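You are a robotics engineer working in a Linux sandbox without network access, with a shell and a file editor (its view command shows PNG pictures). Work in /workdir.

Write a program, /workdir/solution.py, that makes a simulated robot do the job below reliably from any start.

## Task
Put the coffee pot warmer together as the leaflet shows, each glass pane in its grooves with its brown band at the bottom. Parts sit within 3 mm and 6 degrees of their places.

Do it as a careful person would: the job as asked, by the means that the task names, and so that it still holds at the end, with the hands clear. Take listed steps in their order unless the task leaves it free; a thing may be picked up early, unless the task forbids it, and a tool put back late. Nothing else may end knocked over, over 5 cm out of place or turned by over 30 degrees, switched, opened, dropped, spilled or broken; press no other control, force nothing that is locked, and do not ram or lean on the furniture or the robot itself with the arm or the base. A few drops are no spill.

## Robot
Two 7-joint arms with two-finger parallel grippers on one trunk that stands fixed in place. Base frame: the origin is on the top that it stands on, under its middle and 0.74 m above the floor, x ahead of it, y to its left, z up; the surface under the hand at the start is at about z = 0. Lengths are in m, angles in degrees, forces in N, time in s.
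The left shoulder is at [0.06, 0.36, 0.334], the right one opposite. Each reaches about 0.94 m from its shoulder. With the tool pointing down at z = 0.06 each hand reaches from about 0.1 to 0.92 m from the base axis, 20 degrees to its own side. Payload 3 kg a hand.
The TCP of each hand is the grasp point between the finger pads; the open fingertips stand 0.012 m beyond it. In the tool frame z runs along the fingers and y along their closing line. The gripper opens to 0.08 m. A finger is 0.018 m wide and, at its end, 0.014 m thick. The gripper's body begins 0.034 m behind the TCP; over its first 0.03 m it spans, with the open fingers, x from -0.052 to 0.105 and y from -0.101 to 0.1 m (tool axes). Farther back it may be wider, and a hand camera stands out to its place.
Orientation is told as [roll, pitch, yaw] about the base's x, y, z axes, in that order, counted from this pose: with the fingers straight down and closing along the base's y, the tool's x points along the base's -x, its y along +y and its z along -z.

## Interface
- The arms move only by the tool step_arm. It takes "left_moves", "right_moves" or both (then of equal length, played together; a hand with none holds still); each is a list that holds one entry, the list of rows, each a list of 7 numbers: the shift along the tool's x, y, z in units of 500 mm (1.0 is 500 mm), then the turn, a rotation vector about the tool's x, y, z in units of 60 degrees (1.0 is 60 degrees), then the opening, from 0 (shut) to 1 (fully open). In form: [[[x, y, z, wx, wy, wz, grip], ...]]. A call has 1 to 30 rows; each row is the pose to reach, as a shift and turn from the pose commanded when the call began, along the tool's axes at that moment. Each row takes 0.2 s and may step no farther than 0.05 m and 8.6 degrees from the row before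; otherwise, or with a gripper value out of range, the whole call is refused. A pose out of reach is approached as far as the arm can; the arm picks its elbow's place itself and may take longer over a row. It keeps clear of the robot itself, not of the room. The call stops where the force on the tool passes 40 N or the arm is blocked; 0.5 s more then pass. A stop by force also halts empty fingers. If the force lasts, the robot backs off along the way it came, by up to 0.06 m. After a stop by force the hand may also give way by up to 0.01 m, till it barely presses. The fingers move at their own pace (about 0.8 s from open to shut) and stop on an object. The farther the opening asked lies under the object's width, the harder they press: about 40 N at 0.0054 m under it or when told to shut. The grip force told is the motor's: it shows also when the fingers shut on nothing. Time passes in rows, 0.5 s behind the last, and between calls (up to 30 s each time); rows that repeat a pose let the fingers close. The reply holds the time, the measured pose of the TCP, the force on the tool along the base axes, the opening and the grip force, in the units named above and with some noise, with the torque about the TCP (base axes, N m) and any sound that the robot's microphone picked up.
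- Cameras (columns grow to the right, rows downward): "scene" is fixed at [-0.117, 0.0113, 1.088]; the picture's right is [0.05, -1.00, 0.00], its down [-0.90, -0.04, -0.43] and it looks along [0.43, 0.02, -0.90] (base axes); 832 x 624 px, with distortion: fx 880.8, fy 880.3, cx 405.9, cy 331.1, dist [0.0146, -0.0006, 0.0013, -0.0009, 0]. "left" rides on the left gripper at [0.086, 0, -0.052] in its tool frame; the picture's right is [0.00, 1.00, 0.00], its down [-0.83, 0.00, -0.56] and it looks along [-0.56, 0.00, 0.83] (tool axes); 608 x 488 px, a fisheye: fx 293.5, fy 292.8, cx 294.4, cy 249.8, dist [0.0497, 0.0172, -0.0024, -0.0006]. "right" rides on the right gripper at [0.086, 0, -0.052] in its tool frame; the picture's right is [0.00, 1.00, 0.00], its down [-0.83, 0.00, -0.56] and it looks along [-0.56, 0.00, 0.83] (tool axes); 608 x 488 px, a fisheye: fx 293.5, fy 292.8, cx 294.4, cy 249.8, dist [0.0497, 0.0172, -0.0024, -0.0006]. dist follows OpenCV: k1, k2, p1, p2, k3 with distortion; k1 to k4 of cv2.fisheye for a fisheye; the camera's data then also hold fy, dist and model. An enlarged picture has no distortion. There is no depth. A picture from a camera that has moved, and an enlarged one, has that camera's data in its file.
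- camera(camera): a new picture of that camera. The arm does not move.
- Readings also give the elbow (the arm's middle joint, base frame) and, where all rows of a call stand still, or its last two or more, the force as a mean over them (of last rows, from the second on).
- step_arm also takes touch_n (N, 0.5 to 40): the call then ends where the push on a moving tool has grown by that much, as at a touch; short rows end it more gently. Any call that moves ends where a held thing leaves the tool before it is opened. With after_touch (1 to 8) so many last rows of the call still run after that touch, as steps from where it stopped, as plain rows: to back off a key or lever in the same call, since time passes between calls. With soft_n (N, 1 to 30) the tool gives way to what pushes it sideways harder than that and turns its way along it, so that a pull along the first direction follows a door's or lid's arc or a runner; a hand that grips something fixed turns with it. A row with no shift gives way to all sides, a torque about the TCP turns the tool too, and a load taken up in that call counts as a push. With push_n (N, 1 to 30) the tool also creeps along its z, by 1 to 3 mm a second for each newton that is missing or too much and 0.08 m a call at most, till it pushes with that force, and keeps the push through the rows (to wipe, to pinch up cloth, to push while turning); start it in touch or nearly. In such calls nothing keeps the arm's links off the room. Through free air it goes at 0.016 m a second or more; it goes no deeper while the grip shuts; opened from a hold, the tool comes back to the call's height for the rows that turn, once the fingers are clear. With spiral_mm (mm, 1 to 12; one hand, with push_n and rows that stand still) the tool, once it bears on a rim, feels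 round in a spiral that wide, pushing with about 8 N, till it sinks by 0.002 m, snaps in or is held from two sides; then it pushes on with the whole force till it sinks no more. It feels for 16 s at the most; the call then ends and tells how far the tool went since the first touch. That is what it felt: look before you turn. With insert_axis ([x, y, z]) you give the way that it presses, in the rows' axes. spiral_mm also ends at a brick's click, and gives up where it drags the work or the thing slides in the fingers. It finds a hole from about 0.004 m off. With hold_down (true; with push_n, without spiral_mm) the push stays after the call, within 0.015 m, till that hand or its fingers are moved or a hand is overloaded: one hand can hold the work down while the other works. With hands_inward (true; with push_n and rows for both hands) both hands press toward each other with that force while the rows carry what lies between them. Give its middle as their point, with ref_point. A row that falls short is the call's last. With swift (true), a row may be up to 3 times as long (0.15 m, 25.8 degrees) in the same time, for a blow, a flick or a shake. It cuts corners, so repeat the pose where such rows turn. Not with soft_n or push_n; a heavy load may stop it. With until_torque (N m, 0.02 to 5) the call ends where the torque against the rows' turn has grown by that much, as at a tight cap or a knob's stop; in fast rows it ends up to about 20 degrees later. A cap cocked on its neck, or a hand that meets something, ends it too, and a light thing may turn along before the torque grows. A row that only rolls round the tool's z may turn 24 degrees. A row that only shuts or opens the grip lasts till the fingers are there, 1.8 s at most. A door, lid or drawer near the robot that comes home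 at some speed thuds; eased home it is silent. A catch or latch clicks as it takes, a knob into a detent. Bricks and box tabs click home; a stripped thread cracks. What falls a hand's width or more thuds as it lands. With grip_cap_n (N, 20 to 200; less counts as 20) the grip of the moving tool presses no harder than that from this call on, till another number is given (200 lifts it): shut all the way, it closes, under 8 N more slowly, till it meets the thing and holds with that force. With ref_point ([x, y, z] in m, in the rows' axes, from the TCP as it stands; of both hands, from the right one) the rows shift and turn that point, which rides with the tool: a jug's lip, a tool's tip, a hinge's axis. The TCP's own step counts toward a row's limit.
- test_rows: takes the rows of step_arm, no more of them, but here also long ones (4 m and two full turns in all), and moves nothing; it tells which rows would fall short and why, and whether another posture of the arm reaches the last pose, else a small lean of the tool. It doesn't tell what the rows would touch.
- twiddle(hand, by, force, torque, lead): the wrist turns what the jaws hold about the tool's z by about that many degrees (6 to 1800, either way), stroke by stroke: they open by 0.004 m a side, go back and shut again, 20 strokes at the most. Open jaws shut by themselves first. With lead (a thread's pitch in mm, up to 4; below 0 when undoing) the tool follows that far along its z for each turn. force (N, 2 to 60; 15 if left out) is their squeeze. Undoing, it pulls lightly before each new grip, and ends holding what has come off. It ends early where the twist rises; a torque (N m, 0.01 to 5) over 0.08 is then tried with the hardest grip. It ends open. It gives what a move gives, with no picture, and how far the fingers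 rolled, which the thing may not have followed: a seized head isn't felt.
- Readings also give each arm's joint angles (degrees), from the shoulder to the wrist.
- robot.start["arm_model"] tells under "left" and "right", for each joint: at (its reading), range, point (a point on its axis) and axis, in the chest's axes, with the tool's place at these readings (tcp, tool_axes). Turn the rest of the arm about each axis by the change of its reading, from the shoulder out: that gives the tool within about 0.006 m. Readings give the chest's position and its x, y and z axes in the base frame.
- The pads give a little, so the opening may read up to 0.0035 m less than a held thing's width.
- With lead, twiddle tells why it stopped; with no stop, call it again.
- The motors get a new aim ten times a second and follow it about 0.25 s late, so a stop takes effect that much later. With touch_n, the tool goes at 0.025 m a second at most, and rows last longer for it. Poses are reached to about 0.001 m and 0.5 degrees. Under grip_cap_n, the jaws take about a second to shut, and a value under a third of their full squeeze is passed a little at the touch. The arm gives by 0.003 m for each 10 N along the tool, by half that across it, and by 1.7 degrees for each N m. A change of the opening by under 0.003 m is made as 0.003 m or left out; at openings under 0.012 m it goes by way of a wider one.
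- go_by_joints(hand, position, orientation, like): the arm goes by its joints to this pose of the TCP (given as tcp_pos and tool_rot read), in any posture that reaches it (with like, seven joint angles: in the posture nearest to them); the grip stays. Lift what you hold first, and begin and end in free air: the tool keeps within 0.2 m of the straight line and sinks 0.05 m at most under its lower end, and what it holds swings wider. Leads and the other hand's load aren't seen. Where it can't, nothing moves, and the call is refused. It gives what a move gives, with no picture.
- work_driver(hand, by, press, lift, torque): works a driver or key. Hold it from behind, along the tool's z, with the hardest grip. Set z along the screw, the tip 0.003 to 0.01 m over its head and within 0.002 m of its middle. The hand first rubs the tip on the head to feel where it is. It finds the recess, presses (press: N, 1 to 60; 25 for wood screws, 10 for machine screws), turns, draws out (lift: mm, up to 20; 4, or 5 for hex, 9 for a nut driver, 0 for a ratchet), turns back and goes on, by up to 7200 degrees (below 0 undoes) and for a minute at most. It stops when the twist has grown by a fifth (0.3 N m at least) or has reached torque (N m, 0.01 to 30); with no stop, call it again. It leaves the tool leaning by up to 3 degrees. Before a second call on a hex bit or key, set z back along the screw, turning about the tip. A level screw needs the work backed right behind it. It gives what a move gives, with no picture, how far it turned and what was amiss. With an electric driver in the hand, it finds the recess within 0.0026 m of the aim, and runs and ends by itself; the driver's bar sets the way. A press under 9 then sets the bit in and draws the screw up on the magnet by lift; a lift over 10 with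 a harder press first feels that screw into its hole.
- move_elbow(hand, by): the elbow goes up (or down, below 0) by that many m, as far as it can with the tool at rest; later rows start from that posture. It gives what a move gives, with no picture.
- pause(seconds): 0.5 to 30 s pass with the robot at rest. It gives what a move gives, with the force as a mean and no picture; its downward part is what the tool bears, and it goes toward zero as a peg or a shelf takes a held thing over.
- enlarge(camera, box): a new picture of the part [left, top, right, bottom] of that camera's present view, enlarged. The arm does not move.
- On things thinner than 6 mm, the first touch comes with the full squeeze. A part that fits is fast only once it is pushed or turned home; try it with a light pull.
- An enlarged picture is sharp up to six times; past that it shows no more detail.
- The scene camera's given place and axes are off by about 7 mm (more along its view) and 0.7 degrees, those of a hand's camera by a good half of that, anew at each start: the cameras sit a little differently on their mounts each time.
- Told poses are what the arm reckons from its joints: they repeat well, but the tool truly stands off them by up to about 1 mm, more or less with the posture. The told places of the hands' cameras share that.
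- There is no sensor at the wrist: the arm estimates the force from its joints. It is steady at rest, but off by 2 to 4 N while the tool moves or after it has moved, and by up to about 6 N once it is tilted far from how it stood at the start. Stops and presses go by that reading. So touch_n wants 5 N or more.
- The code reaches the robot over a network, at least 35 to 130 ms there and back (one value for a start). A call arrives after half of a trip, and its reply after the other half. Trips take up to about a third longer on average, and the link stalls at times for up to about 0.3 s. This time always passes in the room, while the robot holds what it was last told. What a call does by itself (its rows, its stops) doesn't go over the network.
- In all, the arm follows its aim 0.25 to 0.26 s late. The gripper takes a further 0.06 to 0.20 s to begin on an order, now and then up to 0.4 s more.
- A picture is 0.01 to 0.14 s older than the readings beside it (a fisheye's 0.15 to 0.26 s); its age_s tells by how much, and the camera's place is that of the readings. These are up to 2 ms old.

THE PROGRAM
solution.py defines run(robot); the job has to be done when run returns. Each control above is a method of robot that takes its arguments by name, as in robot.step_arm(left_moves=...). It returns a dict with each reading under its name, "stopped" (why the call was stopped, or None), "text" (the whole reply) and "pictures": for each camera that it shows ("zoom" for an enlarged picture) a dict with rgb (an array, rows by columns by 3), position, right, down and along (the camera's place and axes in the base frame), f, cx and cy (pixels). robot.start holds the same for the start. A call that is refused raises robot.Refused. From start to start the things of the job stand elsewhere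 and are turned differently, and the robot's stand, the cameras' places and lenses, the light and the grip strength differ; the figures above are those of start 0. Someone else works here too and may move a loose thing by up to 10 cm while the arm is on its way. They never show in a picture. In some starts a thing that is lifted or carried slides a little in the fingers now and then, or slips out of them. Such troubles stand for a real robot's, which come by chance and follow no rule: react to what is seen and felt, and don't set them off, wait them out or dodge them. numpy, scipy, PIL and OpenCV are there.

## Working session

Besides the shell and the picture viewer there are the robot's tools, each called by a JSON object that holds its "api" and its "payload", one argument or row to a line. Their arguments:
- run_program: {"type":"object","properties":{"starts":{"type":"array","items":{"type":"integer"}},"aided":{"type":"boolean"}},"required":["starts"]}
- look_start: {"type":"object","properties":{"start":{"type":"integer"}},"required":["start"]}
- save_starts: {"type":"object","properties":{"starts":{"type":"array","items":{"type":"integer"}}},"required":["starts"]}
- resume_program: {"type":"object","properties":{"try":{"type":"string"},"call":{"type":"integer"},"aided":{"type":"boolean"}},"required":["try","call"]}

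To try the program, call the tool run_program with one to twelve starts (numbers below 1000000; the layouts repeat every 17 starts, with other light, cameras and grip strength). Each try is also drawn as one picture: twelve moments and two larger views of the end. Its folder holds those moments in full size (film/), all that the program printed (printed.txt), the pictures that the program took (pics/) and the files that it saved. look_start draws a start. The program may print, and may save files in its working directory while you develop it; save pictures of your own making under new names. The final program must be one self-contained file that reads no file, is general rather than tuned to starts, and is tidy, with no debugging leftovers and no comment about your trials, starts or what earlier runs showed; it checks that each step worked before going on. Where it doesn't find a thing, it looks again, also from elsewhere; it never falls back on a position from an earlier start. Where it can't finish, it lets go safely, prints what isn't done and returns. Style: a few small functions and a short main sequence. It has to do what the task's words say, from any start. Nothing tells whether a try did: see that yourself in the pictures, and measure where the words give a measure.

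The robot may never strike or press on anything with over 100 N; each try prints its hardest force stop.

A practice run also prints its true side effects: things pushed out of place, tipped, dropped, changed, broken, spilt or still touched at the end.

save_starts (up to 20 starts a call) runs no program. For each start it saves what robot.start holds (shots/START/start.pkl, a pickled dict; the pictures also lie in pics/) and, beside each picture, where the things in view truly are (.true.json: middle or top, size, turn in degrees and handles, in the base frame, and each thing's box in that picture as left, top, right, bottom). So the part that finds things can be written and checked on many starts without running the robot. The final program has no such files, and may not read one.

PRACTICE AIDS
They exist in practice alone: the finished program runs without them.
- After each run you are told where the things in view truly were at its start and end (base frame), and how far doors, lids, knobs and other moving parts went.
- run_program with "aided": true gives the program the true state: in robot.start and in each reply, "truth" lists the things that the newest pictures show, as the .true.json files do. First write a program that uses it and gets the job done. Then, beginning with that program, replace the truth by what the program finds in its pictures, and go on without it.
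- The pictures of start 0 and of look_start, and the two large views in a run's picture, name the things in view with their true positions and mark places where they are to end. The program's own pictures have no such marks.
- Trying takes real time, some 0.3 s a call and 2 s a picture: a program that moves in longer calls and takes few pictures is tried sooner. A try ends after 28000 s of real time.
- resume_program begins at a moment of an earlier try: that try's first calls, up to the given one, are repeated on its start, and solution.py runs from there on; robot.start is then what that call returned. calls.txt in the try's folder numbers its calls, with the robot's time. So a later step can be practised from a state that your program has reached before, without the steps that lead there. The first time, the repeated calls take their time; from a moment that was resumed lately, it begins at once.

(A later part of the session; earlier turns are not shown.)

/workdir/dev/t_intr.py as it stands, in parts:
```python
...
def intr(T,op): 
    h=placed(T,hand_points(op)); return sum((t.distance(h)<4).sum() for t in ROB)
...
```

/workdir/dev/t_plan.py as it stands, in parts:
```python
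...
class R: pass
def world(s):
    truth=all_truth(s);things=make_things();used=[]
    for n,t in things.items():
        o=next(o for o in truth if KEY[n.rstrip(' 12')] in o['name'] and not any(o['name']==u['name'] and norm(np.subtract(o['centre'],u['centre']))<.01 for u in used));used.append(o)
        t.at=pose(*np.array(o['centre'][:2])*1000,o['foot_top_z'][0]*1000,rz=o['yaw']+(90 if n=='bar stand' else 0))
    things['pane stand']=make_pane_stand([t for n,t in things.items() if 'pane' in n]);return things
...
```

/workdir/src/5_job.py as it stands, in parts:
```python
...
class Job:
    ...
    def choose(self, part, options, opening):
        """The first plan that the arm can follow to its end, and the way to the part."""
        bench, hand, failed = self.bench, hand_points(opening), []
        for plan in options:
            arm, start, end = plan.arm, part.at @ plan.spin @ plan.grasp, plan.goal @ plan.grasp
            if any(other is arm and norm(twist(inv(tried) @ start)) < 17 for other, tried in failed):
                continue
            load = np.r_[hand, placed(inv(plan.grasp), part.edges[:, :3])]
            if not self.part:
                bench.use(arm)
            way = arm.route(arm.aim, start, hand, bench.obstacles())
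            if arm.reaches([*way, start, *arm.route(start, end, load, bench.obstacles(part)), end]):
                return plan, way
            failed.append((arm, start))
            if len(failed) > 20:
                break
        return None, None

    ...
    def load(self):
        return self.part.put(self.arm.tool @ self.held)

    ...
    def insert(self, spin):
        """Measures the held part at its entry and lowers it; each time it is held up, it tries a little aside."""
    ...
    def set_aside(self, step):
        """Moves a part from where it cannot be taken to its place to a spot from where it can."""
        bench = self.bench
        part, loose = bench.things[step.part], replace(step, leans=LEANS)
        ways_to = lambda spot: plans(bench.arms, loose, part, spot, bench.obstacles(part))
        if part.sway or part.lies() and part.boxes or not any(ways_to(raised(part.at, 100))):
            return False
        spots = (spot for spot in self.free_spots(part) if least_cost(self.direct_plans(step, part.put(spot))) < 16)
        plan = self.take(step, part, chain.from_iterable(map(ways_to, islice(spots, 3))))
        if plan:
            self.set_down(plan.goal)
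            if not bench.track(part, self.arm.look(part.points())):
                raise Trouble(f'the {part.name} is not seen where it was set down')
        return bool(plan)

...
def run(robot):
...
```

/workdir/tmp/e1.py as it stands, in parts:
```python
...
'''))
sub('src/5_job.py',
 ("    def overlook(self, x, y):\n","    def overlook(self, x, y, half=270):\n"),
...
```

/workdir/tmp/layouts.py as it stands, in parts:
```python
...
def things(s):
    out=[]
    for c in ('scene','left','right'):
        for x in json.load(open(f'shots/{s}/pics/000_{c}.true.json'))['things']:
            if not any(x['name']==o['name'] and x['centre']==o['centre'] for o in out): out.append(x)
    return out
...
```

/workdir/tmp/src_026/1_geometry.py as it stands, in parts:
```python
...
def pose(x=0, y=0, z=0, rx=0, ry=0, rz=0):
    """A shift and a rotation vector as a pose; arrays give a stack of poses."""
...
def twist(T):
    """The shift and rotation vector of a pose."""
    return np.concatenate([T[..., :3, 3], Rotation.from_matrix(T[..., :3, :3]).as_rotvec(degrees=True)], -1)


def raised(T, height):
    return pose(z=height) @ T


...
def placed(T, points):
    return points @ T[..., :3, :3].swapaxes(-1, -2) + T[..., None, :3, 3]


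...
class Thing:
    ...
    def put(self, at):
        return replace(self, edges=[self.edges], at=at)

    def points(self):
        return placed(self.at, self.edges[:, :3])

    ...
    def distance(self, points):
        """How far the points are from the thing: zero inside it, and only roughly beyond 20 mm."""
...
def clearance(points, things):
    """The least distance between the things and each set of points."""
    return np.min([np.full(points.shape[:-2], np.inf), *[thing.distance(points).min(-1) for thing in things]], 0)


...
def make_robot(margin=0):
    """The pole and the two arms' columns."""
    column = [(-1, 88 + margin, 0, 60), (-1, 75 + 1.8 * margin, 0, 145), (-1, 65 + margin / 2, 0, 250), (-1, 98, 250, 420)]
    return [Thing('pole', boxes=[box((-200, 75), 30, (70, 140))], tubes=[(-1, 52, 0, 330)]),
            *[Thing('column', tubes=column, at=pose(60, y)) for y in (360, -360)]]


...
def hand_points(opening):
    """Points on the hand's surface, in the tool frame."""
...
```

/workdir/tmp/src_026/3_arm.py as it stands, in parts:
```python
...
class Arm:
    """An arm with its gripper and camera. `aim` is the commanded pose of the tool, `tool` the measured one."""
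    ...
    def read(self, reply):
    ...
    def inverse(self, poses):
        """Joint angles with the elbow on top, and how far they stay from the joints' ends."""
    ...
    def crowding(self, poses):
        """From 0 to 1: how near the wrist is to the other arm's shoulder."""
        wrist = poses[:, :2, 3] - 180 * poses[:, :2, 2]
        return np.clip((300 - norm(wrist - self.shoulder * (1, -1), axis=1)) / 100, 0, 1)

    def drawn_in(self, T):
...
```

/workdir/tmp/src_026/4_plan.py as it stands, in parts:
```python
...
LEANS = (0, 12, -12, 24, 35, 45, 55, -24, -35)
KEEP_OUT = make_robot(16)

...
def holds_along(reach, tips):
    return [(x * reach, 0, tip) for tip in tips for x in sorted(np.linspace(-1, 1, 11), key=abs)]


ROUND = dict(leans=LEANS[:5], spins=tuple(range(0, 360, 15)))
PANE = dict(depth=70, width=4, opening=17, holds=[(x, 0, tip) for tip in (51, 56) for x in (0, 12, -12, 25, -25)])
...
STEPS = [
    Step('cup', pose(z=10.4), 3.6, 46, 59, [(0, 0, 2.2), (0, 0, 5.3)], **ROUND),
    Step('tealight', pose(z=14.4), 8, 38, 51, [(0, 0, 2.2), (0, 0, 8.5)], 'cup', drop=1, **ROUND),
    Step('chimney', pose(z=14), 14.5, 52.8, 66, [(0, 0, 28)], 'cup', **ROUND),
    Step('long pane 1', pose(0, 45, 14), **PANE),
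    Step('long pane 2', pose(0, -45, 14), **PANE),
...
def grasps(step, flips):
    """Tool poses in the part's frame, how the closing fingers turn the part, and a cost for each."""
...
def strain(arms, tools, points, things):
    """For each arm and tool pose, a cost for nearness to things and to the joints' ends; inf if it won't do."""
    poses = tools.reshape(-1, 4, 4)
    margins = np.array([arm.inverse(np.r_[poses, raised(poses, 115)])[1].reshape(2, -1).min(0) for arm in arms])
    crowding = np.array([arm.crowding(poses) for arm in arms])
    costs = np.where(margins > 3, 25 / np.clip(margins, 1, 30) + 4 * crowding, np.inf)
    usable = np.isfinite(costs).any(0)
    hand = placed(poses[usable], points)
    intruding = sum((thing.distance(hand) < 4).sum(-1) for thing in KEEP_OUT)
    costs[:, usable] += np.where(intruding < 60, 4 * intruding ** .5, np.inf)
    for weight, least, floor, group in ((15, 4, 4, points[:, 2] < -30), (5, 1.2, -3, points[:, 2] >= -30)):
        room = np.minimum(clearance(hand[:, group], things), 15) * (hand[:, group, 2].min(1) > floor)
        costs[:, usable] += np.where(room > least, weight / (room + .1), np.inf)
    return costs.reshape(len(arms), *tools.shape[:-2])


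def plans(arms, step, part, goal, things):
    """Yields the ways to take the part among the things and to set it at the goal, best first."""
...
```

View /workdir/tmp/show.png

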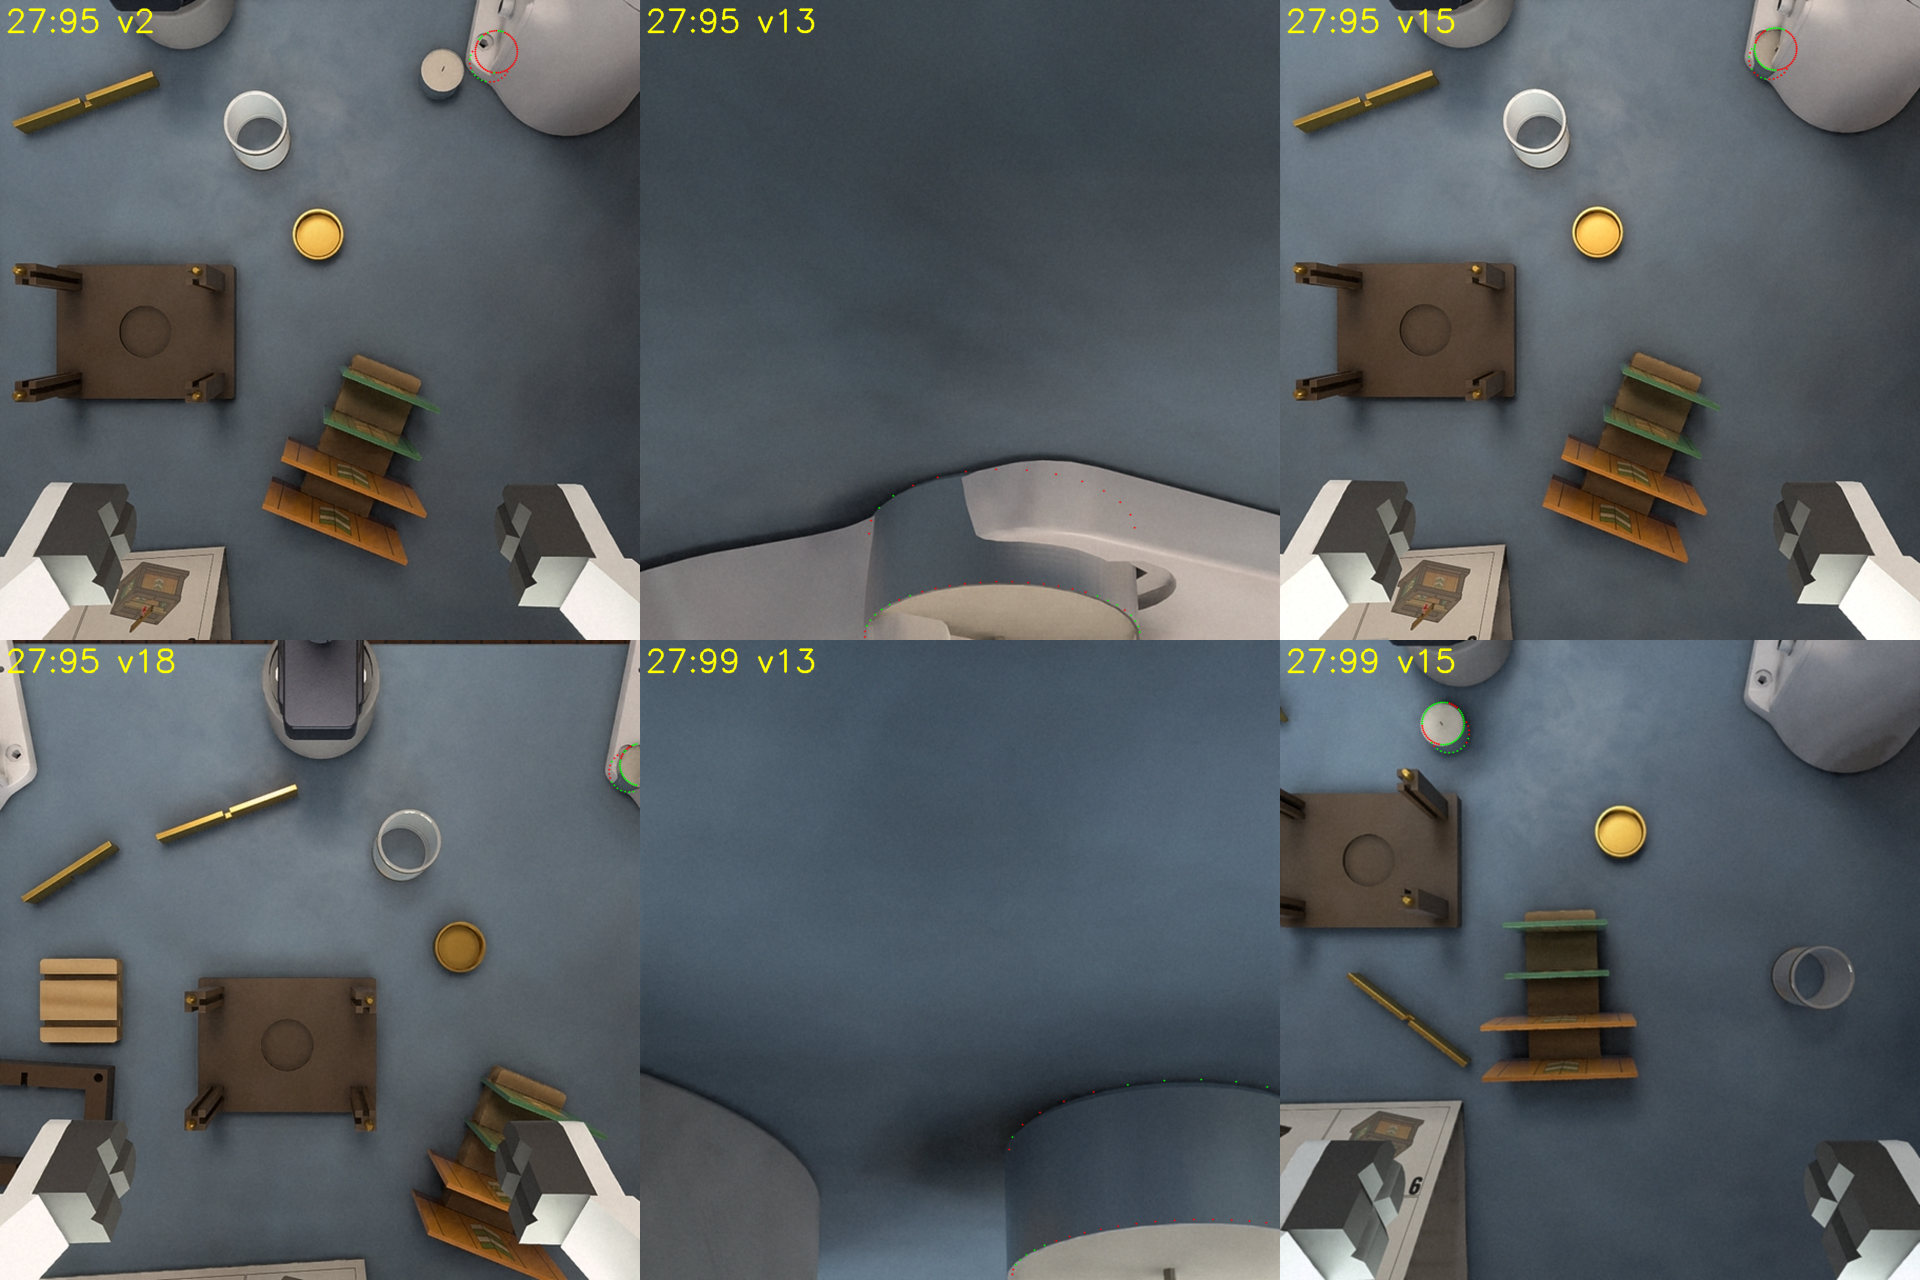

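```bash
cd /workdir && grep -H "TROUBLE.*no longer" runs/01[3-8]_*/log.txt runs/027_*/log.txt | sed 's/runs.//; s/.log.txt//' | cut -c1-90; ls -d runs/01[3-8]_* runs/027_* | wc -l; grep -H "NOTE moved" runs/01[3-8]_*/log.txt | sed 's/runs.//; s/.log.txt//' | awk '{print}' | cut -c1-150 | grep -v "pane\|bar " | head -30; cat dev/t_intr.py | head -30
```

```text
013_start1:[122s c54] TROUBLE the chimney is no longer where it was
013_start1:[191s c80] TROUBLE the chimney is no longer where it was
013_start4:[892s c458] TROUBLE the short pane 2 is no longer where it was
013_start4:[956s c481] TROUBLE the short pane 2 is no longer where it was
015_start36:[536s c303] TROUBLE the tealight is no longer where it was
015_start43:[1104s c683] TROUBLE the short pane 1 is no longer where it was
015_start44:[180s c97] TROUBLE the cup is no longer where it was
015_start44:[809s c512] TROUBLE the short bar is no longer where it was
015_start48:[431s c230] TROUBLE the chimney is no longer where it was
015_start48:[513s c265] TROUBLE the chimney is no longer where it was
015_start48:[594s c300] TROUBLE the chimney is no longer where it was
016_start51:[490s c297] TROUBLE the frame is no longer where it was
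016_start52:[627s c332] TROUBLE the short pane 1 is no longer where it was
016_start52:[708s c366] TROUBLE the short pane 1 is no longer where it was
016_start54:[137s c70] TROUBLE the cup is no longer where it was
016_start57:[336s c195] TROUBLE the long pane 2 is no longer where it was
016_start57:[428s c235] TROUBLE the long pane 2 is no longer where it was
016_start57:[508s c269] TROUBLE the long pane 2 is no longer where it was
016_start57:[588s c303] TROUBLE the long pane 2 is no longer where it was
016_start60:[623s c377] TROUBLE the short bar is no longer where it was
016_start61:[147s c74] TROUBLE the tealight is no longer where it was
017_start66:[156s c67] TROUBLE the cup is no longer where it was
017_start67:[788s c463] TROUBLE the short bar is no longer where it was
017_start71:[602s c295] TROUBLE the chimney is no longer where it was
017_start71:[696s c328] TROUBLE the chimney is no longer where it was
017_start71:[792s c361] TROUBLE the chimney is no longer where it was
018_start78:[191s c71] TROUBLE the tealight is no longer where it was
018_start80:[371s c196] TROUBLE the long pane 2 is no longer where it was
018_start81:[234s c123] TROUBLE the chimney is no longer where it was
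018_start82:[205s c93] TROUBLE the cup is no longer where it was
027_start95:[155s c67] TROUBLE the tealight is no longer where it was
027_start99:[164s c67] TROUBLE the tealight is no longer where it was
65
013_start0:[127s c58] NOTE moved brass candle cup [157. 165.   6.] [ 0.  0. 16.] tilt 0 yaw -114.0
013_start0:[176s c90] NOTE moved white tealight [169.  -2.   8.] [ 0.  0. 16.] tilt 0 yaw 174.0
013_start0:[223s c123] NOTE moved short glass chimney [263. 312.  23.] [ 0.  0. 16.] tilt 0 yaw -156.0
013_start0:[468s c311] NOTE moved bronze crown frame [ 423. -300.    8.] [-1.  1. 16.] tilt 0 yaw -48.0
013_start1:[269s c112] NOTE moved short glass chimney [106. -18.  23.] [ 0.  0. 16.] tilt 0 yaw 33.0
013_start1:[338s c152] NOTE moved leaflet [613. -31. 133.] [ 61. -52.   0.] tilt 0 yaw -92.0
013_start1:[364s c165] NOTE moved brass candle cup [ 177. -123.    6.] [ 0.  1. 16.] tilt 0 yaw 169.0
013_start1:[402s c194] NOTE moved white tealight [480. 245.   8.] [ 0.  0. 16.] tilt 0 yaw -81.0
013_start1:[448s c226] NOTE moved short glass chimney [164. 120.  23.] [ 1.  0. 16.] tilt 0 yaw -12.0
013_start2:[130s c58] NOTE moved brass candle cup [290. 287.   6.] [ 0.  0. 16.] tilt 0 yaw -101.0
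013_start2:[271s c118] NOTE moved white tealight [ 78. 149.   8.] [ 0. -1. 16.] tilt 0 yaw 104.0
013_start2:[335s c147] NOTE moved short glass chimney [158. 174.  23.] [ 1. -1. 16.] tilt 0 yaw -162.0
013_start2:[714s c313] NOTE moved bronze crown frame [ 438. -228.    8.] [-1.  1. 16.] tilt 0 yaw 101.0
013_start3:[177s c84] NOTE moved brass candle cup [475. -28.   6.] [ 0.  1. 17.] tilt 0 yaw -157.0
013_start3:[228s c115] NOTE moved white tealight [ 85. 103.   8.] [ 1.  0. 16.] tilt 0 yaw -38.0
013_start3:[268s c145] NOTE moved short glass chimney [275. 256.  23.] [ 0.  0. 16.] tilt 0 yaw 28.0
013_start3:[570s c369] NOTE moved bronze crown frame [ 307. -420.    8.] [-1.  0. 16.] tilt 0 yaw -99.0
013_start4:[121s c56] NOTE moved brass candle cup [116. -34.   6.] [-1.  0. 16.] tilt 0 yaw 146.0
013_start4:[185s c84] NOTE moved white tealight [494.  83.   8.] [ 0.  1. 16.] tilt 0 yaw -170.0
013_start4:[263s c115] NOTE moved short glass chimney [315. 189.  23.] [ 1.  0. 17.] tilt 0 yaw 5.0
013_start5:[188s c89] NOTE moved brass candle cup [178.  72.   7.] [ 0.  0. 16.] tilt 0 yaw -21.0
013_start5:[233s c120] NOTE moved white tealight [486. 248.   8.] [ 0. -1. 16.] tilt 0 yaw 105.0
013_start5:[280s c152] NOTE moved short glass chimney [277. 177.  23.] [ 0.  0. 16.] tilt 0 yaw -145.0
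013_start5:[605s c362] NOTE moved bronze crown frame [ 460. -258.    8.] [-1.  0. 16.] tilt 0 yaw -91.0
013_start6:[129s c58] NOTE moved brass candle cup [292. 417.   6.] [ 0. -1. 17.] tilt 0 yaw -54.0
013_start6:[173s c88] NOTE moved white tealight [451. -38.   8.] [ 0. -1. 17.] tilt 0 yaw -156.0
013_start6:[228s c125] NOTE moved short glass chimney [478. 323.  23.] [ 0.  0. 16.] tilt 0 yaw 179.0
013_start7:[129s c58] NOTE moved brass candle cup [432.  75.   6.] [ 0. -1. 17.] tilt 0 yaw -64.0
013_start7:[176s c99] NOTE moved white tealight [206. 369.   8.] [ 0.  0. 16.] tilt 0 yaw -15.0
013_start7:[275s c157] NOTE moved short glass chimney [379. 404.  23.] [-1.  0. 16.] tilt 0 yaw 63.0
sys_argv=None
import sys; B=sys.argv[1:]; sys.argv=['x']
exec(open('/workdir/dev/t_plan.py').read().split("if __name__")[0])
ROB=make_robot(16)
def intr(T,op): 
    h=placed(T,hand_points(op)); return sum((t.distance(h)<4).sum() for t in ROB)
for s in map(int,B):
    r=R();r.start=pickle.load(open(f'/workdir/shots/{s}/start.pkl','rb'));arms=[Arm(r,'left',{}),Arm(r,'right',{})];things=world(s);out=[];t0=time.time()
    for st in STEPS:
        p=things[st.part];oth=[t for t in things.values() if t is not p];goal=things['base'].at@st.goal
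        def desc(b): lean=np.degrees(np.arccos(-b.grasp[2,2]));return f'{b.arm.side[0]}{b.cost:.0f}'+(f'/{lean:.0f}°' if lean>1 else '')+(f'x{abs(b.grasp[0,3]):.0f}' if abs(b.grasp[0,3])>5 else '')+('T' if abs(b.spin[0,1])>.1 and 'bar' in st.part else '')
        g=plans(arms,st,p,goal,oth);b=next(g,None)
        if b is None: o=st.part.upper()+'-'
        else:
            n=intr(p.at@b.spin@b.grasp,st.opening),intr(b.goal@b.grasp,st.opening);o=desc(b)
            if sum(n):
                c=next((c for c in g if intr(p.at@c.spin@c.grasp,st.opening)+intr(c.goal@c.grasp,st.opening)==0),None)
                o=f'{st.part.upper()}({o} n{n[0]},{n[1]} free:{c and desc(c)})'
        out.append(o);p.at=goal
    print(s,' '.join(out),f'{time.time()-t0:.0f}s',flush=True)
```

```bash
cd /workdir; grep -h "test:" runs/018_start78/log.txt | cut -c1-230 | sort | uniq | head -12
```

```text
[319s c108] test: left hand would fall short: row 10, 11, 12, 13, 14, 15, 16, 17 (row 10: the arm would meet the robot's body; short by 0.138 m and 29.0 degrees; another posture of the arm
[319s c109] test: right hand would fall short: row 11, 12, 13, 14, 15, 16, 17, 18, 19, 20, 21, 22, 23, 24 (row 11: the arm would meet the robot's body; short by 0.196 m and 95.0 degrees; a
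[319s c110] test: right hand would fall short: row 11, 12, 13, 14, 15, 16, 17, 18, 19, 20, 21, 22, 23, 24 (row 11: the arm would meet the robot's body; short by 0.067 m and 7.0 degrees; an
[319s c111] test: right hand would fall short: row 11, 12, 13, 14, 15, 16, 17, 18, 19, 20, 21, 22, 23, 24 (row 11: the arm would meet the robot's body; short by 0.197 m and 17.0 degrees; a
[319s c112] test: right hand would fall short: row 11, 12, 13, 14, 15, 16, 17, 18, 19, 20, 21, 22, 23, 24 (row 11: the arm would meet the robot's body; short by 0.208 m and 76.0 degrees; a
[319s c113] test: right hand would fall short: row 11, 12, 13, 14, 15, 16, 17, 18, 19, 20, 21, 22, 23, 24 (row 11: the arm would meet the robot's body; short by 0.166 m and 111.0 degrees; 
[319s c114] test: right hand would fall short: row 11, 12, 13, 14, 15, 16, 17, 18, 19, 20, 21, 22, 23, 24 (row 11: the arm would meet the robot's body; short by 0.113 m and 10.0 degrees; a
[319s c115] test: right hand would fall short: row 11, 12, 13, 14, 15, 16, 17, 18, 19, 20, 23, 24 (row 11: the arm would meet the robot's body; short by 0.181 m and 14.0 degrees; another p
[319s c116] test: left hand would fall short: row 10, 11, 12, 13, 14, 15, 16, 17 (row 10: the arm would meet the robot's body; short by 0.103 m and 19.0 degrees; another posture of the arm
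[319s c117] test: left hand would fall short: row 9, 10, 11, 12, 13, 14, 15, 16, 17 (row 9: the arm would meet the robot's body; short by 0.016 m and 3.0 degrees; another posture of the ar
[319s c118] test: right hand would fall short: row 10, 11, 12, 13, 14, 15, 16, 17, 18, 19, 20, 21, 22, 23, 24 (row 10: the arm would meet the robot's body; short by 0.005 m and 1.0 degrees
[319s c119] test: right hand would fall short: row 11, 12, 13, 14, 15, 16, 17, 18, 19, 20, 21, 22, 23, 24 (row 11: the arm would meet the robot's body; short by 0.182 m and 185.0 degrees; 
```

```bash
cd /workdir && export OMP_NUM_THREADS=1 && cat > dev/t_mc.py <<'EOF'
import sys; B=sys.argv[1:]; sys.argv=['x']
exec(open('/workdir/dev/t_plan.py').read().split("if __name__")[0])
out=[]
for s in map(int,B[1:]):
    rng=np.random.default_rng(s)
    r=R();r.start=pickle.load(open(f'/workdir/shots/{s}/start.pkl','rb'));arms=[Arm(r,'left',{}),Arm(r,'right',{})];things=world(s);t0=time.time();line_=[]
    for st in STEPS:
        if 'pane' in st.part: continue
        p=things[st.part];oth=[t for t in things.values() if t is not p];bad=0;n=0
        while n<10:
            a=rng.uniform(0,2*np.pi);d=rng.uniform(45,100);q=p.put(pose(d*np.cos(a),d*np.sin(a))@p.at@pose(rz=rng.uniform(-25,25)))
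            if clearance(q.points(),oth+make_robot()[:1])<8: continue
            n+=1
            pl=next(plans(arms,replace(st,leans=LEANS),q,raised(q.at,100),oth),None)
            out.append((s,st.part,q.at,pl and pl.cost,clearance(q.points(),make_robot()[1:])))
            bad+=pl is None
        line_.append(f'{st.part}:{bad}')
    print(s,*line_,f'{time.time()-t0:.0f}s',flush=True)
pickle.dump(out,open(f'/workdir/tmp/mc{B[0]}.pkl','wb'))
EOF
(python dev/t_mc.py a 0 1 2 3 4 5 6 7 8 > tmp/mca.txt &  python dev/t_mc.py b 9 10 11 12 13 14 15 16 > tmp/mcb.txt; wait); cat tmp/mca.txt tmp/mcb.txt
```

```text
Still running in the background as job /tmp/bash_jobs.1000/0da9cf285669 (pid 9343).
```

```bash
cd /workdir && cat tmp/mca.txt tmp/mcb.txt
```

```text
0 cup:0 tealight:0 chimney:0 frame:0 long bar:0 short bar:0 168s
1 cup:0 tealight:0 chimney:0 frame:0 long bar:0 short bar:0 166s
2 cup:0 tealight:0 chimney:0 frame:0 long bar:1 short bar:0 249s
9 cup:2 tealight:0 chimney:0 frame:0 long bar:0 short bar:0 248s
10 cup:1 tealight:2 chimney:0 frame:0 long bar:0 short bar:4 214s
```

```bash
cd /workdir && cat tmp/mca.txt tmp/mcb.txt; cat > tmp/t_prof.py <<'EOF'
import sys; sys.argv=['x']
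exec(open('/workdir/dev/t_plan.py').read().split("if __name__")[0])
import cProfile,pstats
s=14
r=R();r.start=pickle.load(open(f'/workdir/shots/{s}/start.pkl','rb'));arms=[Arm(r,'left',{}),Arm(r,'right',{})];things=world(s)
st=STEPS[1];p=things[st.part];oth=[t for t in things.values() if t is not p];q=p.put(pose(93,-12))
cProfile.run("print(next(plans(arms,replace(st,leans=LEANS),q,raised(q.at,100),oth),None))",'/tmp/p')
pstats.Stats('/tmp/p').sort_stats('cumtime').print_stats(12);print(len(hand_points(50)))
EOF
OMP_NUM_THREADS=1 python tmp/t_prof.py | tail -22 | cut -c1-150
```

```text
0 cup:0 tealight:0 chimney:0 frame:0 long bar:0 short bar:0 168s
1 cup:0 tealight:0 chimney:0 frame:0 long bar:0 short bar:0 166s
2 cup:0 tealight:0 chimney:0 frame:0 long bar:1 short bar:0 249s
3 cup:1 tealight:0 chimney:0 frame:0 long bar:0 short bar:0 187s
4 cup:0 tealight:0 chimney:0 frame:0 long bar:0 short bar:3 288s
5 cup:0 tealight:0 chimney:0 frame:0 long bar:0 short bar:0 109s
9 cup:2 tealight:0 chimney:0 frame:0 long bar:0 short bar:0 248s
10 cup:1 tealight:2 chimney:0 frame:0 long bar:0 short bar:4 214s
11 cup:0 tealight:0 chimney:0 frame:0 long bar:0 short bar:0 176s
12 cup:1 tealight:0 chimney:1 frame:0 long bar:0 short bar:0 101s
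13 cup:0 tealight:0 chimney:0 frame:0 long bar:1 short bar:0 196s
14 cup:0 tealight:0 chimney:0 frame:0 long bar:1 short bar:2 231s

         182297 function calls (182289 primitive calls) in 3.250 seconds

   Ordered by: cumulative time
   List reduced from 180 to 12 due to restriction <12>

   ncalls  tottime  percall  cumtime  percall filename:lineno(function)
        1    0.000    0.000    3.246    3.246 {built-in method builtins.exec}
        1    0.000    0.000    3.245    3.245 <string>:1(<module>)
        1    0.000    0.000    3.245    3.245 {built-in method builtins.next}
        1    0.007    0.007    3.245    3.245 /workdir/src/4_plan.py:81(plans)
        3    0.049    0.016    3.166    1.055 /workdir/src/4_plan.py:65(strain)
      126    0.285    0.002    2.350    0.019 /workdir/src/1_geometry.py:145(distance)
        9    0.045    0.005    2.121    0.236 /workdir/src/1_geometry.py:173(clearance)
        6    0.059    0.010    0.733    0.122 /workdir/src/3_arm.py:52(inverse)
      972    0.564    0.001    0.565    0.001 /workdir/src/1_geometry.py:50(placed)
     6249    0.538    0.000    0.538    0.000 {method 'reshape' of 'numpy.ndarray' objects}
     1723    0.452    0.000    0.452    0.000 {method 'reduce' of 'numpy.ufunc' objects}


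1858
```

```bash
cd /workdir && export OMP_NUM_THREADS=1 && cat > tmp/t_bf.py <<'EOF'
import sys; B=sys.argv[1:]; sys.argv=['x']
exec(open('/workdir/dev/t_plan.py').read().split("if __name__")[0])
A=pickle.load(open('/workdir/tmp/mca.pkl','rb'))+pickle.load(open('/workdir/tmp/mcb.pkl','rb'))
bad=[a for a in A if a[3] is None]+[(14,'tealight',pose(93,-12),None,99),(10,'tealight',pose(-20,256),None,99)]
if B[0]=='0': print(len(A),len(bad),'cost>25:',sum(a[3] is not None and a[3]>25 for a in A))
for s,name,at,_,cc in bad[int(B[0])::2]:
    r=R();r.start=pickle.load(open(f'/workdir/shots/{s}/start.pkl','rb'));arms=[Arm(r,'left',{}),Arm(r,'right',{})];things=world(s)
    st=next(x for x in STEPS if x.part==name);p=things[name];oth=[t for t in things.values() if t is not p]
    if p.tubes: st=replace(st,leans=np.arange(-42,67,6),holds=st.holds+[(0,0,p.edges[:,2].max()-5)]);spins=pose(rz=np.arange(0,360,7.5))
    else: st=replace(st,leans=np.arange(-42,67,6),holds=holds_along(st.holds[-1][0],(9,)),skews=(0,13,-13,25,-25,40,-40,55,-55));spins=pose(rz=(0,))
    tools,skews,costs=grasps(st,(0,) if p.tubes else (0,180));T=(at@spins@skews[:,None]@tools[:,None]).reshape(-1,4,4);pts=hand_points(st.opening);lean=np.degrees(np.arccos(-T[:,2,2]))
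    h=placed(T,pts[::3]);ok=(h[...,2].min(1)>0)&(sum((t.distance(h)<4).sum(-1) for t in KEEP_OUT)<20);T,lean=T[ok],lean[ok];n0=len(T)
    if len(T):
      h=placed(T,pts);intr=sum((t.distance(h)<4).sum(-1) for t in KEEP_OUT);body=pts[:,2]<-30
      ok=(clearance(h[:,body],oth)>4)&(clearance(h[:,~body],oth)>1.2)&(h[:,body,2].min(1)>4)&(intr<60);T,lean,intr=T[ok],lean[ok],intr[ok]
    o=f'{s} {name} {twist(at)[[0,1,5]].round()} col{cc:.0f} robot-free {n0} things-free {len(T)}'
    if len(T):
      for a in arms:
        m=a.inverse(T)[1]>3;m2=m&(a.inverse(raised(T,115))[1]>3);o+=f' | {a.side[0]} ik {m.sum()} raised {m2.sum()} clean {(m2&(intr==0)).sum()}'+(f' minlean {lean[m].min():.0f}' if m.any() else '')
    print(o,flush=True)
EOF
(python tmp/t_bf.py 0 > tmp/a.txt & python tmp/t_bf.py 1 > tmp/b.txt; wait); cat tmp/a.txt tmp/b.txt | sort -n
```

```text
2 long bar [ 115. -321.  118.] col0 robot-free 0 things-free 0
3 cup [ 411.   18. -172.] col329 robot-free 2208 things-free 0
4 short bar [ 110. -369.  103.] col0 robot-free 0 things-free 0
4 short bar [ 130. -383.   81.] col0 robot-free 0 things-free 0
4 short bar [ 158. -361.   99.] col6 robot-free 6 things-free 2 | l ik 0 raised 0 clean 0 | r ik 1 raised 1 clean 0 minlean 54
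7 tealight [146. 352.  -2.] col0 robot-free 0 things-free 0
7 tealight [158. 348. -30.] col0 robot-free 0 things-free 0
8 long bar [ 495. -164.   83.] col327 robot-free 3366 things-free 115 | l ik 109 raised 109 clean 109 minlean 0 | r ik 82 raised 76 clean 76 minlean 0
8 short bar [ 331. -356.   84.] col165 robot-free 3366 things-free 374 | l ik 142 raised 141 clean 132 minlean 0 | r ik 299 raised 141 clean 141 minlean 0
9 cup [221.   4.  55.] col243 robot-free 2196 things-free 1 | l ik 1 raised 1 clean 0 minlean 42 | r ik 1 raised 1 clean 0 minlean 42
9 cup [231.  13.  89.] col236 robot-free 2205 things-free 0
10 cup [313. 104. -80.] col199 robot-free 2208 things-free 2 | l ik 0 raised 0 clean 0 | r ik 2 raised 2 clean 2 minlean 54
10 short bar [ 121. -303.  126.] col0 robot-free 0 things-free 0
10 short bar [ 132. -305.  114.] col0 robot-free 0 things-free 0
10 short bar [ 137. -313.  140.] col0 robot-free 7 things-free 2 | l ik 2 raised 2 clean 0 minlean 54 | r ik 2 raised 0 clean 0 minlean 54
10 short bar [ 140. -318.  116.] col0 robot-free 0 things-free 0
10 tealight [  66.  309. -170.] col0 robot-free 0 things-free 0
10 tealight [ 66. 332. 159.] col0 robot-free 0 things-free 0
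10 tealight [-20. 256.   0.] col99 robot-free 316 things-free 269 | l ik 63 raised 20 clean 9 minlean 42 | r ik 232 raised 232 clean 13 minlean 6
12 chimney [153. 324. 152.] col0 robot-free 0 things-free 0
12 cup [ 187.  313. -133.] col20 robot-free 356 things-free 16 | l ik 0 raised 0 clean 0 | r ik 16 raised 16 clean 0 minlean 6
13 long bar [ 499. -236.  -87.] col340 robot-free 3366 things-free 200 | l ik 174 raised 174 clean 174 minlean 6 | r ik 165 raised 157 clean 157 minlean 6
14 long bar [416. -26.  69.] col290 robot-free 3366 things-free 149 | l ik 117 raised 116 clean 116 minlean 0 | r ik 102 raised 101 clean 101 minlean 0
14 short bar [  25. -253. -161.] col20 robot-free 61 things-free 33 | l ik 30 raised 30 clean 0 minlean 18 | r ik 14 raised 3 clean 0 minlean 48
14 short bar [  30. -276. -168.] col0 robot-free 0 things-free 0
14 tealight [ 93. -12.   0.] col99 robot-free 443 things-free 9 | l ik 9 raised 9 clean 0 minlean 18 | r ik 9 raised 9 clean 0 minlean 18
1020 26 cost>25: 32/workdir/tmp/t_bf.py:11: RuntimeWarning: invalid value encountered in arccos
  tools,skews,costs=grasps(st,(0,) if p.tubes else (0,180));T=(at@spins@skews[:,None]@tools[:,None]).reshape(-1,4,4);pts=hand_points(st.opening);lean=np.degrees(np.arccos(-T[:,2,2]))
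/workdir/tmp/t_bf.py:11: RuntimeWarning: invalid value encountered in arccos
  tools,skews,costs=grasps(st,(0,) if p.tubes else (0,180));T=(at@spins@skews[:,None]@tools[:,None]).reshape(-1,4,4);pts=hand_points(st.opening);lean=np.degrees(np.arccos(-T[:,2,2]))
```

```bash
cd /workdir && export OMP_NUM_THREADS=1 && python - <<'EOF'
import sys; sys.path.insert(0,'dev'); from ed import *
sub('src/3_arm.py',('''        """From 0 to 1: how near the wrist is to the other arm's shoulder."""
        wrist = poses[:, :2, 3] - 180 * poses[:, :2, 2]
        return np.clip((300 - norm(wrist - self.shoulder * (1, -1), axis=1)) / 100, 0, 1)
''','''        """From 0 to 1: how near the wrist is to the other arm's shoulder, or the tool to its own."""
        wrist = poses[:, :2, 3] - 180 * poses[:, :2, 2]
        other, own = norm(wrist - self.shoulder * (1, -1), axis=1), norm(poses[:, :2, 3] - self.shoulder, axis=1)
        return np.clip(np.maximum(300 - other, 240 - own) / 100, 0, 1)
'''))
sub('src/4_plan.py',
('''    margins = np.array([arm.inverse(np.r_[poses, raised(poses, 115)])[1].reshape(2, -1).min(0) for arm in arms])
    crowding = np.array([arm.crowding(poses) for arm in arms])
''','''    crowding = np.array([arm.crowding(poses) for arm in arms])
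    margins = np.array([np.minimum(arm.inverse(poses)[1], arm.inverse(raised(poses, 115 - 90 * near))[1])
                        for arm, near in zip(arms, crowding)])
'''),
("spins=tuple(range(0, 360, 15)))","spins=tuple(np.arange(0, 360, 7.5)))"),
("KEEP_OUT =","ALL_LEANS = tuple(range(-42, 67, 6))\nKEEP_OUT ="))
sub('src/5_job.py',("replace(step, leans=LEANS)","replace(step, leans=ALL_LEANS)"),("len(failed) > 20","len(failed) > 50"))
EOF
dev/build.sh; sed -n '66,70p' runs/027_start99/calls.txt | cut -c1-120;  sed -n '70,76p' runs/018_start78/calls.txt | cut -c1-120
```

```text
1331 solution.py
66 164.2 s pause
67 164.2 s enlarge
68 167.1 s step_arm
69 172.3 s go_by_joints
70 173.1 s step_arm
70 191.1 s pause
71 191.2 s enlarge
72 194.4 s step_arm
73 200.3 s go_by_joints
74 201.1 s step_arm
75 204.1 s step_arm
76 207.7 s go_by_joints
```

```bash
cd /workdir && echo "del STEPS[2:]" >> solution.py
```

```text
(no output)
```

{"api": "resume_program", "payload": {
  "try": "027_start99",
  "call": 69
}}

```text
start 99: the program ran to its end; ended at 479 s after 157 calls; force stops 0; side effects: none; picture: runs/028_start99/film.png
truly, at the start (base frame, m): brass candle cup middle [0.189, 0.15, 0.006], turned -107.0 degrees; white tealight middle [0.08, 0.047, 0.008], turned 88.0 degrees; short glass chimney middle [0.321, 0.318, 0.023], turned -174.0 degrees; short green glass pane middle [0.278, 0.095, 0.04], turned -88.0 degrees; short green glass pane middle [0.318, 0.096, 0.04], turned -88.0 degrees; long orange glass pane middle [0.358, 0.098, 0.04], turned -88.0 degrees; long orange glass pane middle [0.398, 0.099, 0.04], turned -88.0 degrees; bronze crown frame middle [0.299, -0.297, 0.008], turned -94.0 degrees; long brass grate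 bar middle [0.36, -0.045, 0.009], turned 52.0 degrees; short brass grate bar middle [0.042, -0.187, 0.009], turned -149.0 degrees; leaflet middle [0.538, -0.206, 0.133], turned -89.0 degrees; beech pane stand middle [0.338, 0.097, 0.01], turned -88.0 degrees; bronze warmer base middle [0.215, -0.08, 0.047], turned -90.0 degrees
truly, at the end (base frame, m): brass candle cup middle [0.215, -0.08, 0.016], turned 20.0 degrees; white tealight middle [0.215, -0.079, 0.022], turned -77.0 degrees; short glass chimney middle [0.321, 0.318, 0.023], turned -174.0 degrees; short green glass pane middle [0.278, 0.095, 0.04], turned -88.0 degrees; short green glass pane middle [0.318, 0.096, 0.04], turned -88.0 degrees; long orange glass pane middle [0.358, 0.098, 0.04], turned -88.0 degrees; long orange glass pane middle [0.398, 0.099, 0.04], turned -88.0 degrees; bronze crown frame middle [0.299, -0.297, 0.008], turned -94.0 degrees; long brass grate bar middle [0.36, -0.045, 0.009], turned 52.0 degrees; short brass grate bar middle [0.042, -0.187, 0.009], turned -149.0 degrees
The warmer is put together.
```

{"api": "resume_program", "payload": {
  "try": "018_start78",
  "call": 73
}}

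```text
start 78: the program ran to its end; ended at 1234 s after 401 calls; force stops 0; side effects: none; picture: runs/029_start78/film.png
truly, at the start (base frame, m): brass candle cup middle [0.226, 0.128, 0.006], turned -72.0 degrees; white tealight middle [0.078, 0.24, 0.008], turned -179.0 degrees; short glass chimney middle [0.138, 0.075, 0.023], turned 88.0 degrees; short green glass pane middle [0.361, 0.186, 0.04], turned -112.0 degrees; short green glass pane middle [0.399, 0.171, 0.04], turned -112.0 degrees; long orange glass pane middle [0.436, 0.156, 0.04], turned -112.0 degrees; long orange glass pane middle [0.473, 0.142, 0.04], turned -112.0 degrees; bronze crown frame middle [0.388, -0.27, 0.008], turned 87.0 degrees; long brass grate bar middle [0.105, -0.085, 0.009], turned 110.0 degrees; short brass grate bar middle [0.158, -0.229, 0.009], turned 123.0 degrees; leaflet middle [0.625, -0.162, 0.133], turned -86.0 degrees; bronze warmer base middle [0.315, -0.03, 0.047], turned -90.0 degrees; beech bar stand middle [0.275, -0.22, 0.007], turned -90.0 degrees; beech pane stand middle [0.417, 0.164, 0.01], turned -112.0 degrees
truly, at the end (base frame, m): brass candle cup middle [0.314, -0.03, 0.016], turned -50.0 degrees; white tealight middle [-0.02, 0.256, 0.008], turned 172.0 degrees; short glass chimney middle [0.138, 0.075, 0.023], turned 88.0 degrees; short green glass pane middle [0.361, 0.186, 0.04], turned -112.0 degrees; short green glass pane middle [0.399, 0.171, 0.04], turned -112.0 degrees; long orange glass pane middle [0.436, 0.156, 0.04], turned -112.0 degrees; long orange glass pane middle [0.473, 0.142, 0.04], turned -112.0 degrees; bronze crown frame middle [0.388, -0.27, 0.008], turned 87.0 degrees; long brass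 grate bar middle [0.105, -0.085, 0.009], turned 110.0 degrees; short brass grate bar middle [0.158, -0.229, 0.009], turned 123.0 degrees
the tealight cannot be reached
the tealight cannot be reached
the tealight cannot be reached
the tealight cannot be reached
Not done: tealight
```

```bash
cd /workdir && for r in runs/028_* runs/029_*; do echo $r; grep -v "move True\|settle base\|search\|elbow\|frame\|mount\|grip .* [1-9][0-9.]* ->" $r/log.txt | sed 's/row [0-9]*, \([0-9, ]*\), \([0-9]*\) (/..\2 (/' | cut -c1-200 | head -24; done
```

```text
runs/028_start99
[314s c63]   v13 settle tealight 0.64 d[-0.89  1.45 -0.15 -0.    0.09 -0.  ] 
[320s c66]   v14 settle tealight 0.74 d[-0.55  0.45  0.28 -0.06 -0.07  0.  ] 
[326s c70] grip left 0 -> 36.9 F39.1 at[ 93.8 -12.1  16.4]
[327s c71] TOOK tealight ('left', np.float64(34.1), np.float64(158.0), array([ -0.93,   0.  ,  16.39,   0.  , -18.  ,   0.  ]))
[333s c74]   v15 find_in_fingers tealight 0.69 d[-1.09 -0.59  0.98 -0.01  0.17 -0.  ] 
[346s c83]   v16 settle tealight 0.69 d[ 0.96  0.4  -0.01 -0.08 -0.04  0.  ] 
[346s c83] NOTE aside tealight True
[372s c91]   v17 settle cup 0.78 d[ 0.45 -0.26  0.89  0.01  0.04 -0.  ] 
[377s c94]   v18 settle cup 0.86 d[-0.19  0.21  0.13 -0.03 -0.05 -0.  ] 
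[383s c98] grip right 0 -> 44.8 F38.8 at[189.  148.   20.1]
[384s c99] TOOK cup ('right', np.float64(12.1), np.float64(-38.0), array([ 0.62,  0.  , 18.91,  0.  , 12.  ,  0.  ]))
[390s c102]   v19 find_in_fingers cup 0.77 d[-0.71  0.17 -0.15 -0.17  0.27  0.  ] 
[397s c106]   v20 find_in_fingers cup 0.78 d[-0.9   0.22 -0.17 -0.14  0.21 -0.  ] 
[408s c117]   v21 settle cup 0.71 d[-0.16  0.08  0.02  0.07  0.03 -0.  ] 
[408s c117] FITTED cup [-0.16  0.08  0.    0.    0.    0.  ]
[430s c125]   v22 settle tealight 0.62 d[-0.48 -1.17 -0.95  0.13  0.03  0.  ] 
[436s c128]   v23 settle tealight 0.65 d[-0.03 -1.   -0.57  0.1   0.05 -0.  ] 
[442s c132] grip left 0 -> 36.7 F38.9 at[464.7 271.8  19. ]
[442s c133] TOOK tealight ('left', np.float64(8.8), np.float64(-90.0), array([ 0. ,  0. , 20.5,  0. , -0. ,  0. ]))
[451s c137]   v24 find_in_fingers tealight 0.70 d[-1.89  0.64  1.16  0.2   0.89  0.  ] 
[458s c141]   v25 find_in_fingers tealight 0.75 d[-1.44  0.44  0.92  0.23  0.85  0.  ] 
[469s c152]   v26 settle tealight 0.83 d[ 1.14  0.63  0.29 -0.13 -0.29 -0.  ] 
[469s c152] FITTED tealight [0.99 0.7  0.   0.   0.   0.  ]
[478s c155] real 446s cpu 90s
runs/029_start78
[418s c84] test: right hand would fall short: ..24 (row 11: the arm would meet the robot's body; short by 0.18 m and 102.0 degrees; a
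[418s c85] test: right hand would fall short: ..24 (row 11: the arm would meet the robot's body; short by 0.129 m and 13.0 degrees; a
[418s c86] test: left hand would fall short: ..17 (row 10: the arm would meet the robot's body; short by 0.128 m and 25.0 degrees; another posture of the arm
[418s c87] test: right hand would fall short: ..24 (row 11: the arm would meet the robot's body; short by 0.213 m and 81.0 degrees; a
[418s c88] test: right hand would fall short: ..24 (row 11: the arm would meet the robot's body; short by 0.067 m and 7.0 degrees; an
[418s c89] test: right hand would fall short: ..24 (row 11: the arm would meet the robot's body; short by 0.196 m and 17.0 degrees; a
[418s c90] test: left hand would fall short: ..17 (row 9: the arm would meet the robot's body; short by 0.005 m and 1.0 degrees; another posture of the ar
[418s c91] test: right hand would fall short: ..24 (row 11: the arm would meet the robot's body; short by 0.196 m and 145.0 degrees; 
[418s c92] test: right hand would fall short: ..24 (row 11: the arm would meet the robot's body; short by 0.207 m and 15.0 degrees; a
[418s c93] test: left hand would fall short: ..17 (row 10: the arm would meet the robot's body; short by 0.109 m and 20.0 degrees; another posture of the arm
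[418s c94] test: right hand would fall short: ..24 (row 11: the arm would meet the robot's body; short by 0.127 m and 11.0 degrees; a
[418s c95] test: right hand would fall short: ..24 (row 11: the arm would meet the robot's body; short by 0.181 m and 14.0 degrees; another p
[418s c96] test: right hand would fall short: ..24 (row 11: the arm would meet the robot's body; short by 0.212 m and 60.0 degrees; a
[418s c97] test: right hand would fall short: ..24 (row 11: the arm would meet the robot's body; short by 0.207 m and 69.0 degrees; a
[418s c98] test: right hand would fall short: ..24 (row 11: the arm would meet the robot's body; short by 0.188 m and 177.0 degrees; 
[418s c99] test: right hand would fall short: ..24 (row 11: the arm would meet the robot's body; short by 0.187 m and 110.0 degrees; 
[418s c100] test: left hand would fall short: ..19 (row 9: the arm would meet the robot's body; short by 0.007 m and 1.0 degrees; another posture o
[418s c101] test: left hand would fall short: ..17 (row 10: the arm would meet the robot's body; short by 0.093 m and 15.0 degrees; another posture of the arm
[418s c101] TOOK tealight None
[418s c101] NOTE aside tealight False
[463s c106]   v16 settle cup 0.79 d[-0.15  0.11  0.56 -0.04  0.02 -0.  ] 
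[468s c109]   v17 settle cup 0.79 d[-0.17  0.11  0.02  0.04 -0.03 -0.  ] 
[473s c113] grip right 0 -> 45.1 F31.3 at[225.1 127.2  17.6]
[474s c114] TOOK cup ('right', np.float64(8.3), np.float64(68.0), array([ 0. ,  0. , 17.3,  0. , -0. ,  0. ]))
```

```bash
cd /workdir && export OMP_NUM_THREADS=1 && cp tmp/src_026/3_arm.py src/3_arm.py && python - <<'EOF'
import sys; sys.path.insert(0,'dev'); from ed import *
sub('src/4_plan.py',
('''    crowding = np.array([arm.crowding(poses) for arm in arms])
    margins = np.array([np.minimum(arm.inverse(poses)[1], arm.inverse(raised(poses, 115 - 90 * near))[1])
                        for arm, near in zip(arms, crowding)])
''','''    margins = np.array([arm.inverse(np.r_[poses, raised(poses, 115)])[1].reshape(2, -1).min(0) for arm in arms])
    crowding = np.array([arm.crowding(poses) for arm in arms])
'''))
sub('src/5_job.py',("len(failed) > 50","len(failed) > 24"))
EOF
diff -r src tmp/src_026; dev/build.sh
```

```text
diff -r src/4_plan.py tmp/src_026/4_plan.py
4d3
< ALL_LEANS = tuple(range(-42, 67, 6))
29c28
< ROUND = dict(leans=LEANS[:5], spins=tuple(np.arange(0, 360, 7.5)))
---
> ROUND = dict(leans=LEANS[:5], spins=tuple(range(0, 360, 15)))
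diff -r src/5_job.py tmp/src_026/5_job.py
173c173
<             if len(failed) > 24:
---
>             if len(failed) > 20:
342c342
<         part, loose = bench.things[step.part], replace(step, leans=ALL_LEANS)
---
>         part, loose = bench.things[step.part], replace(step, leans=LEANS)
1329 solution.py
```

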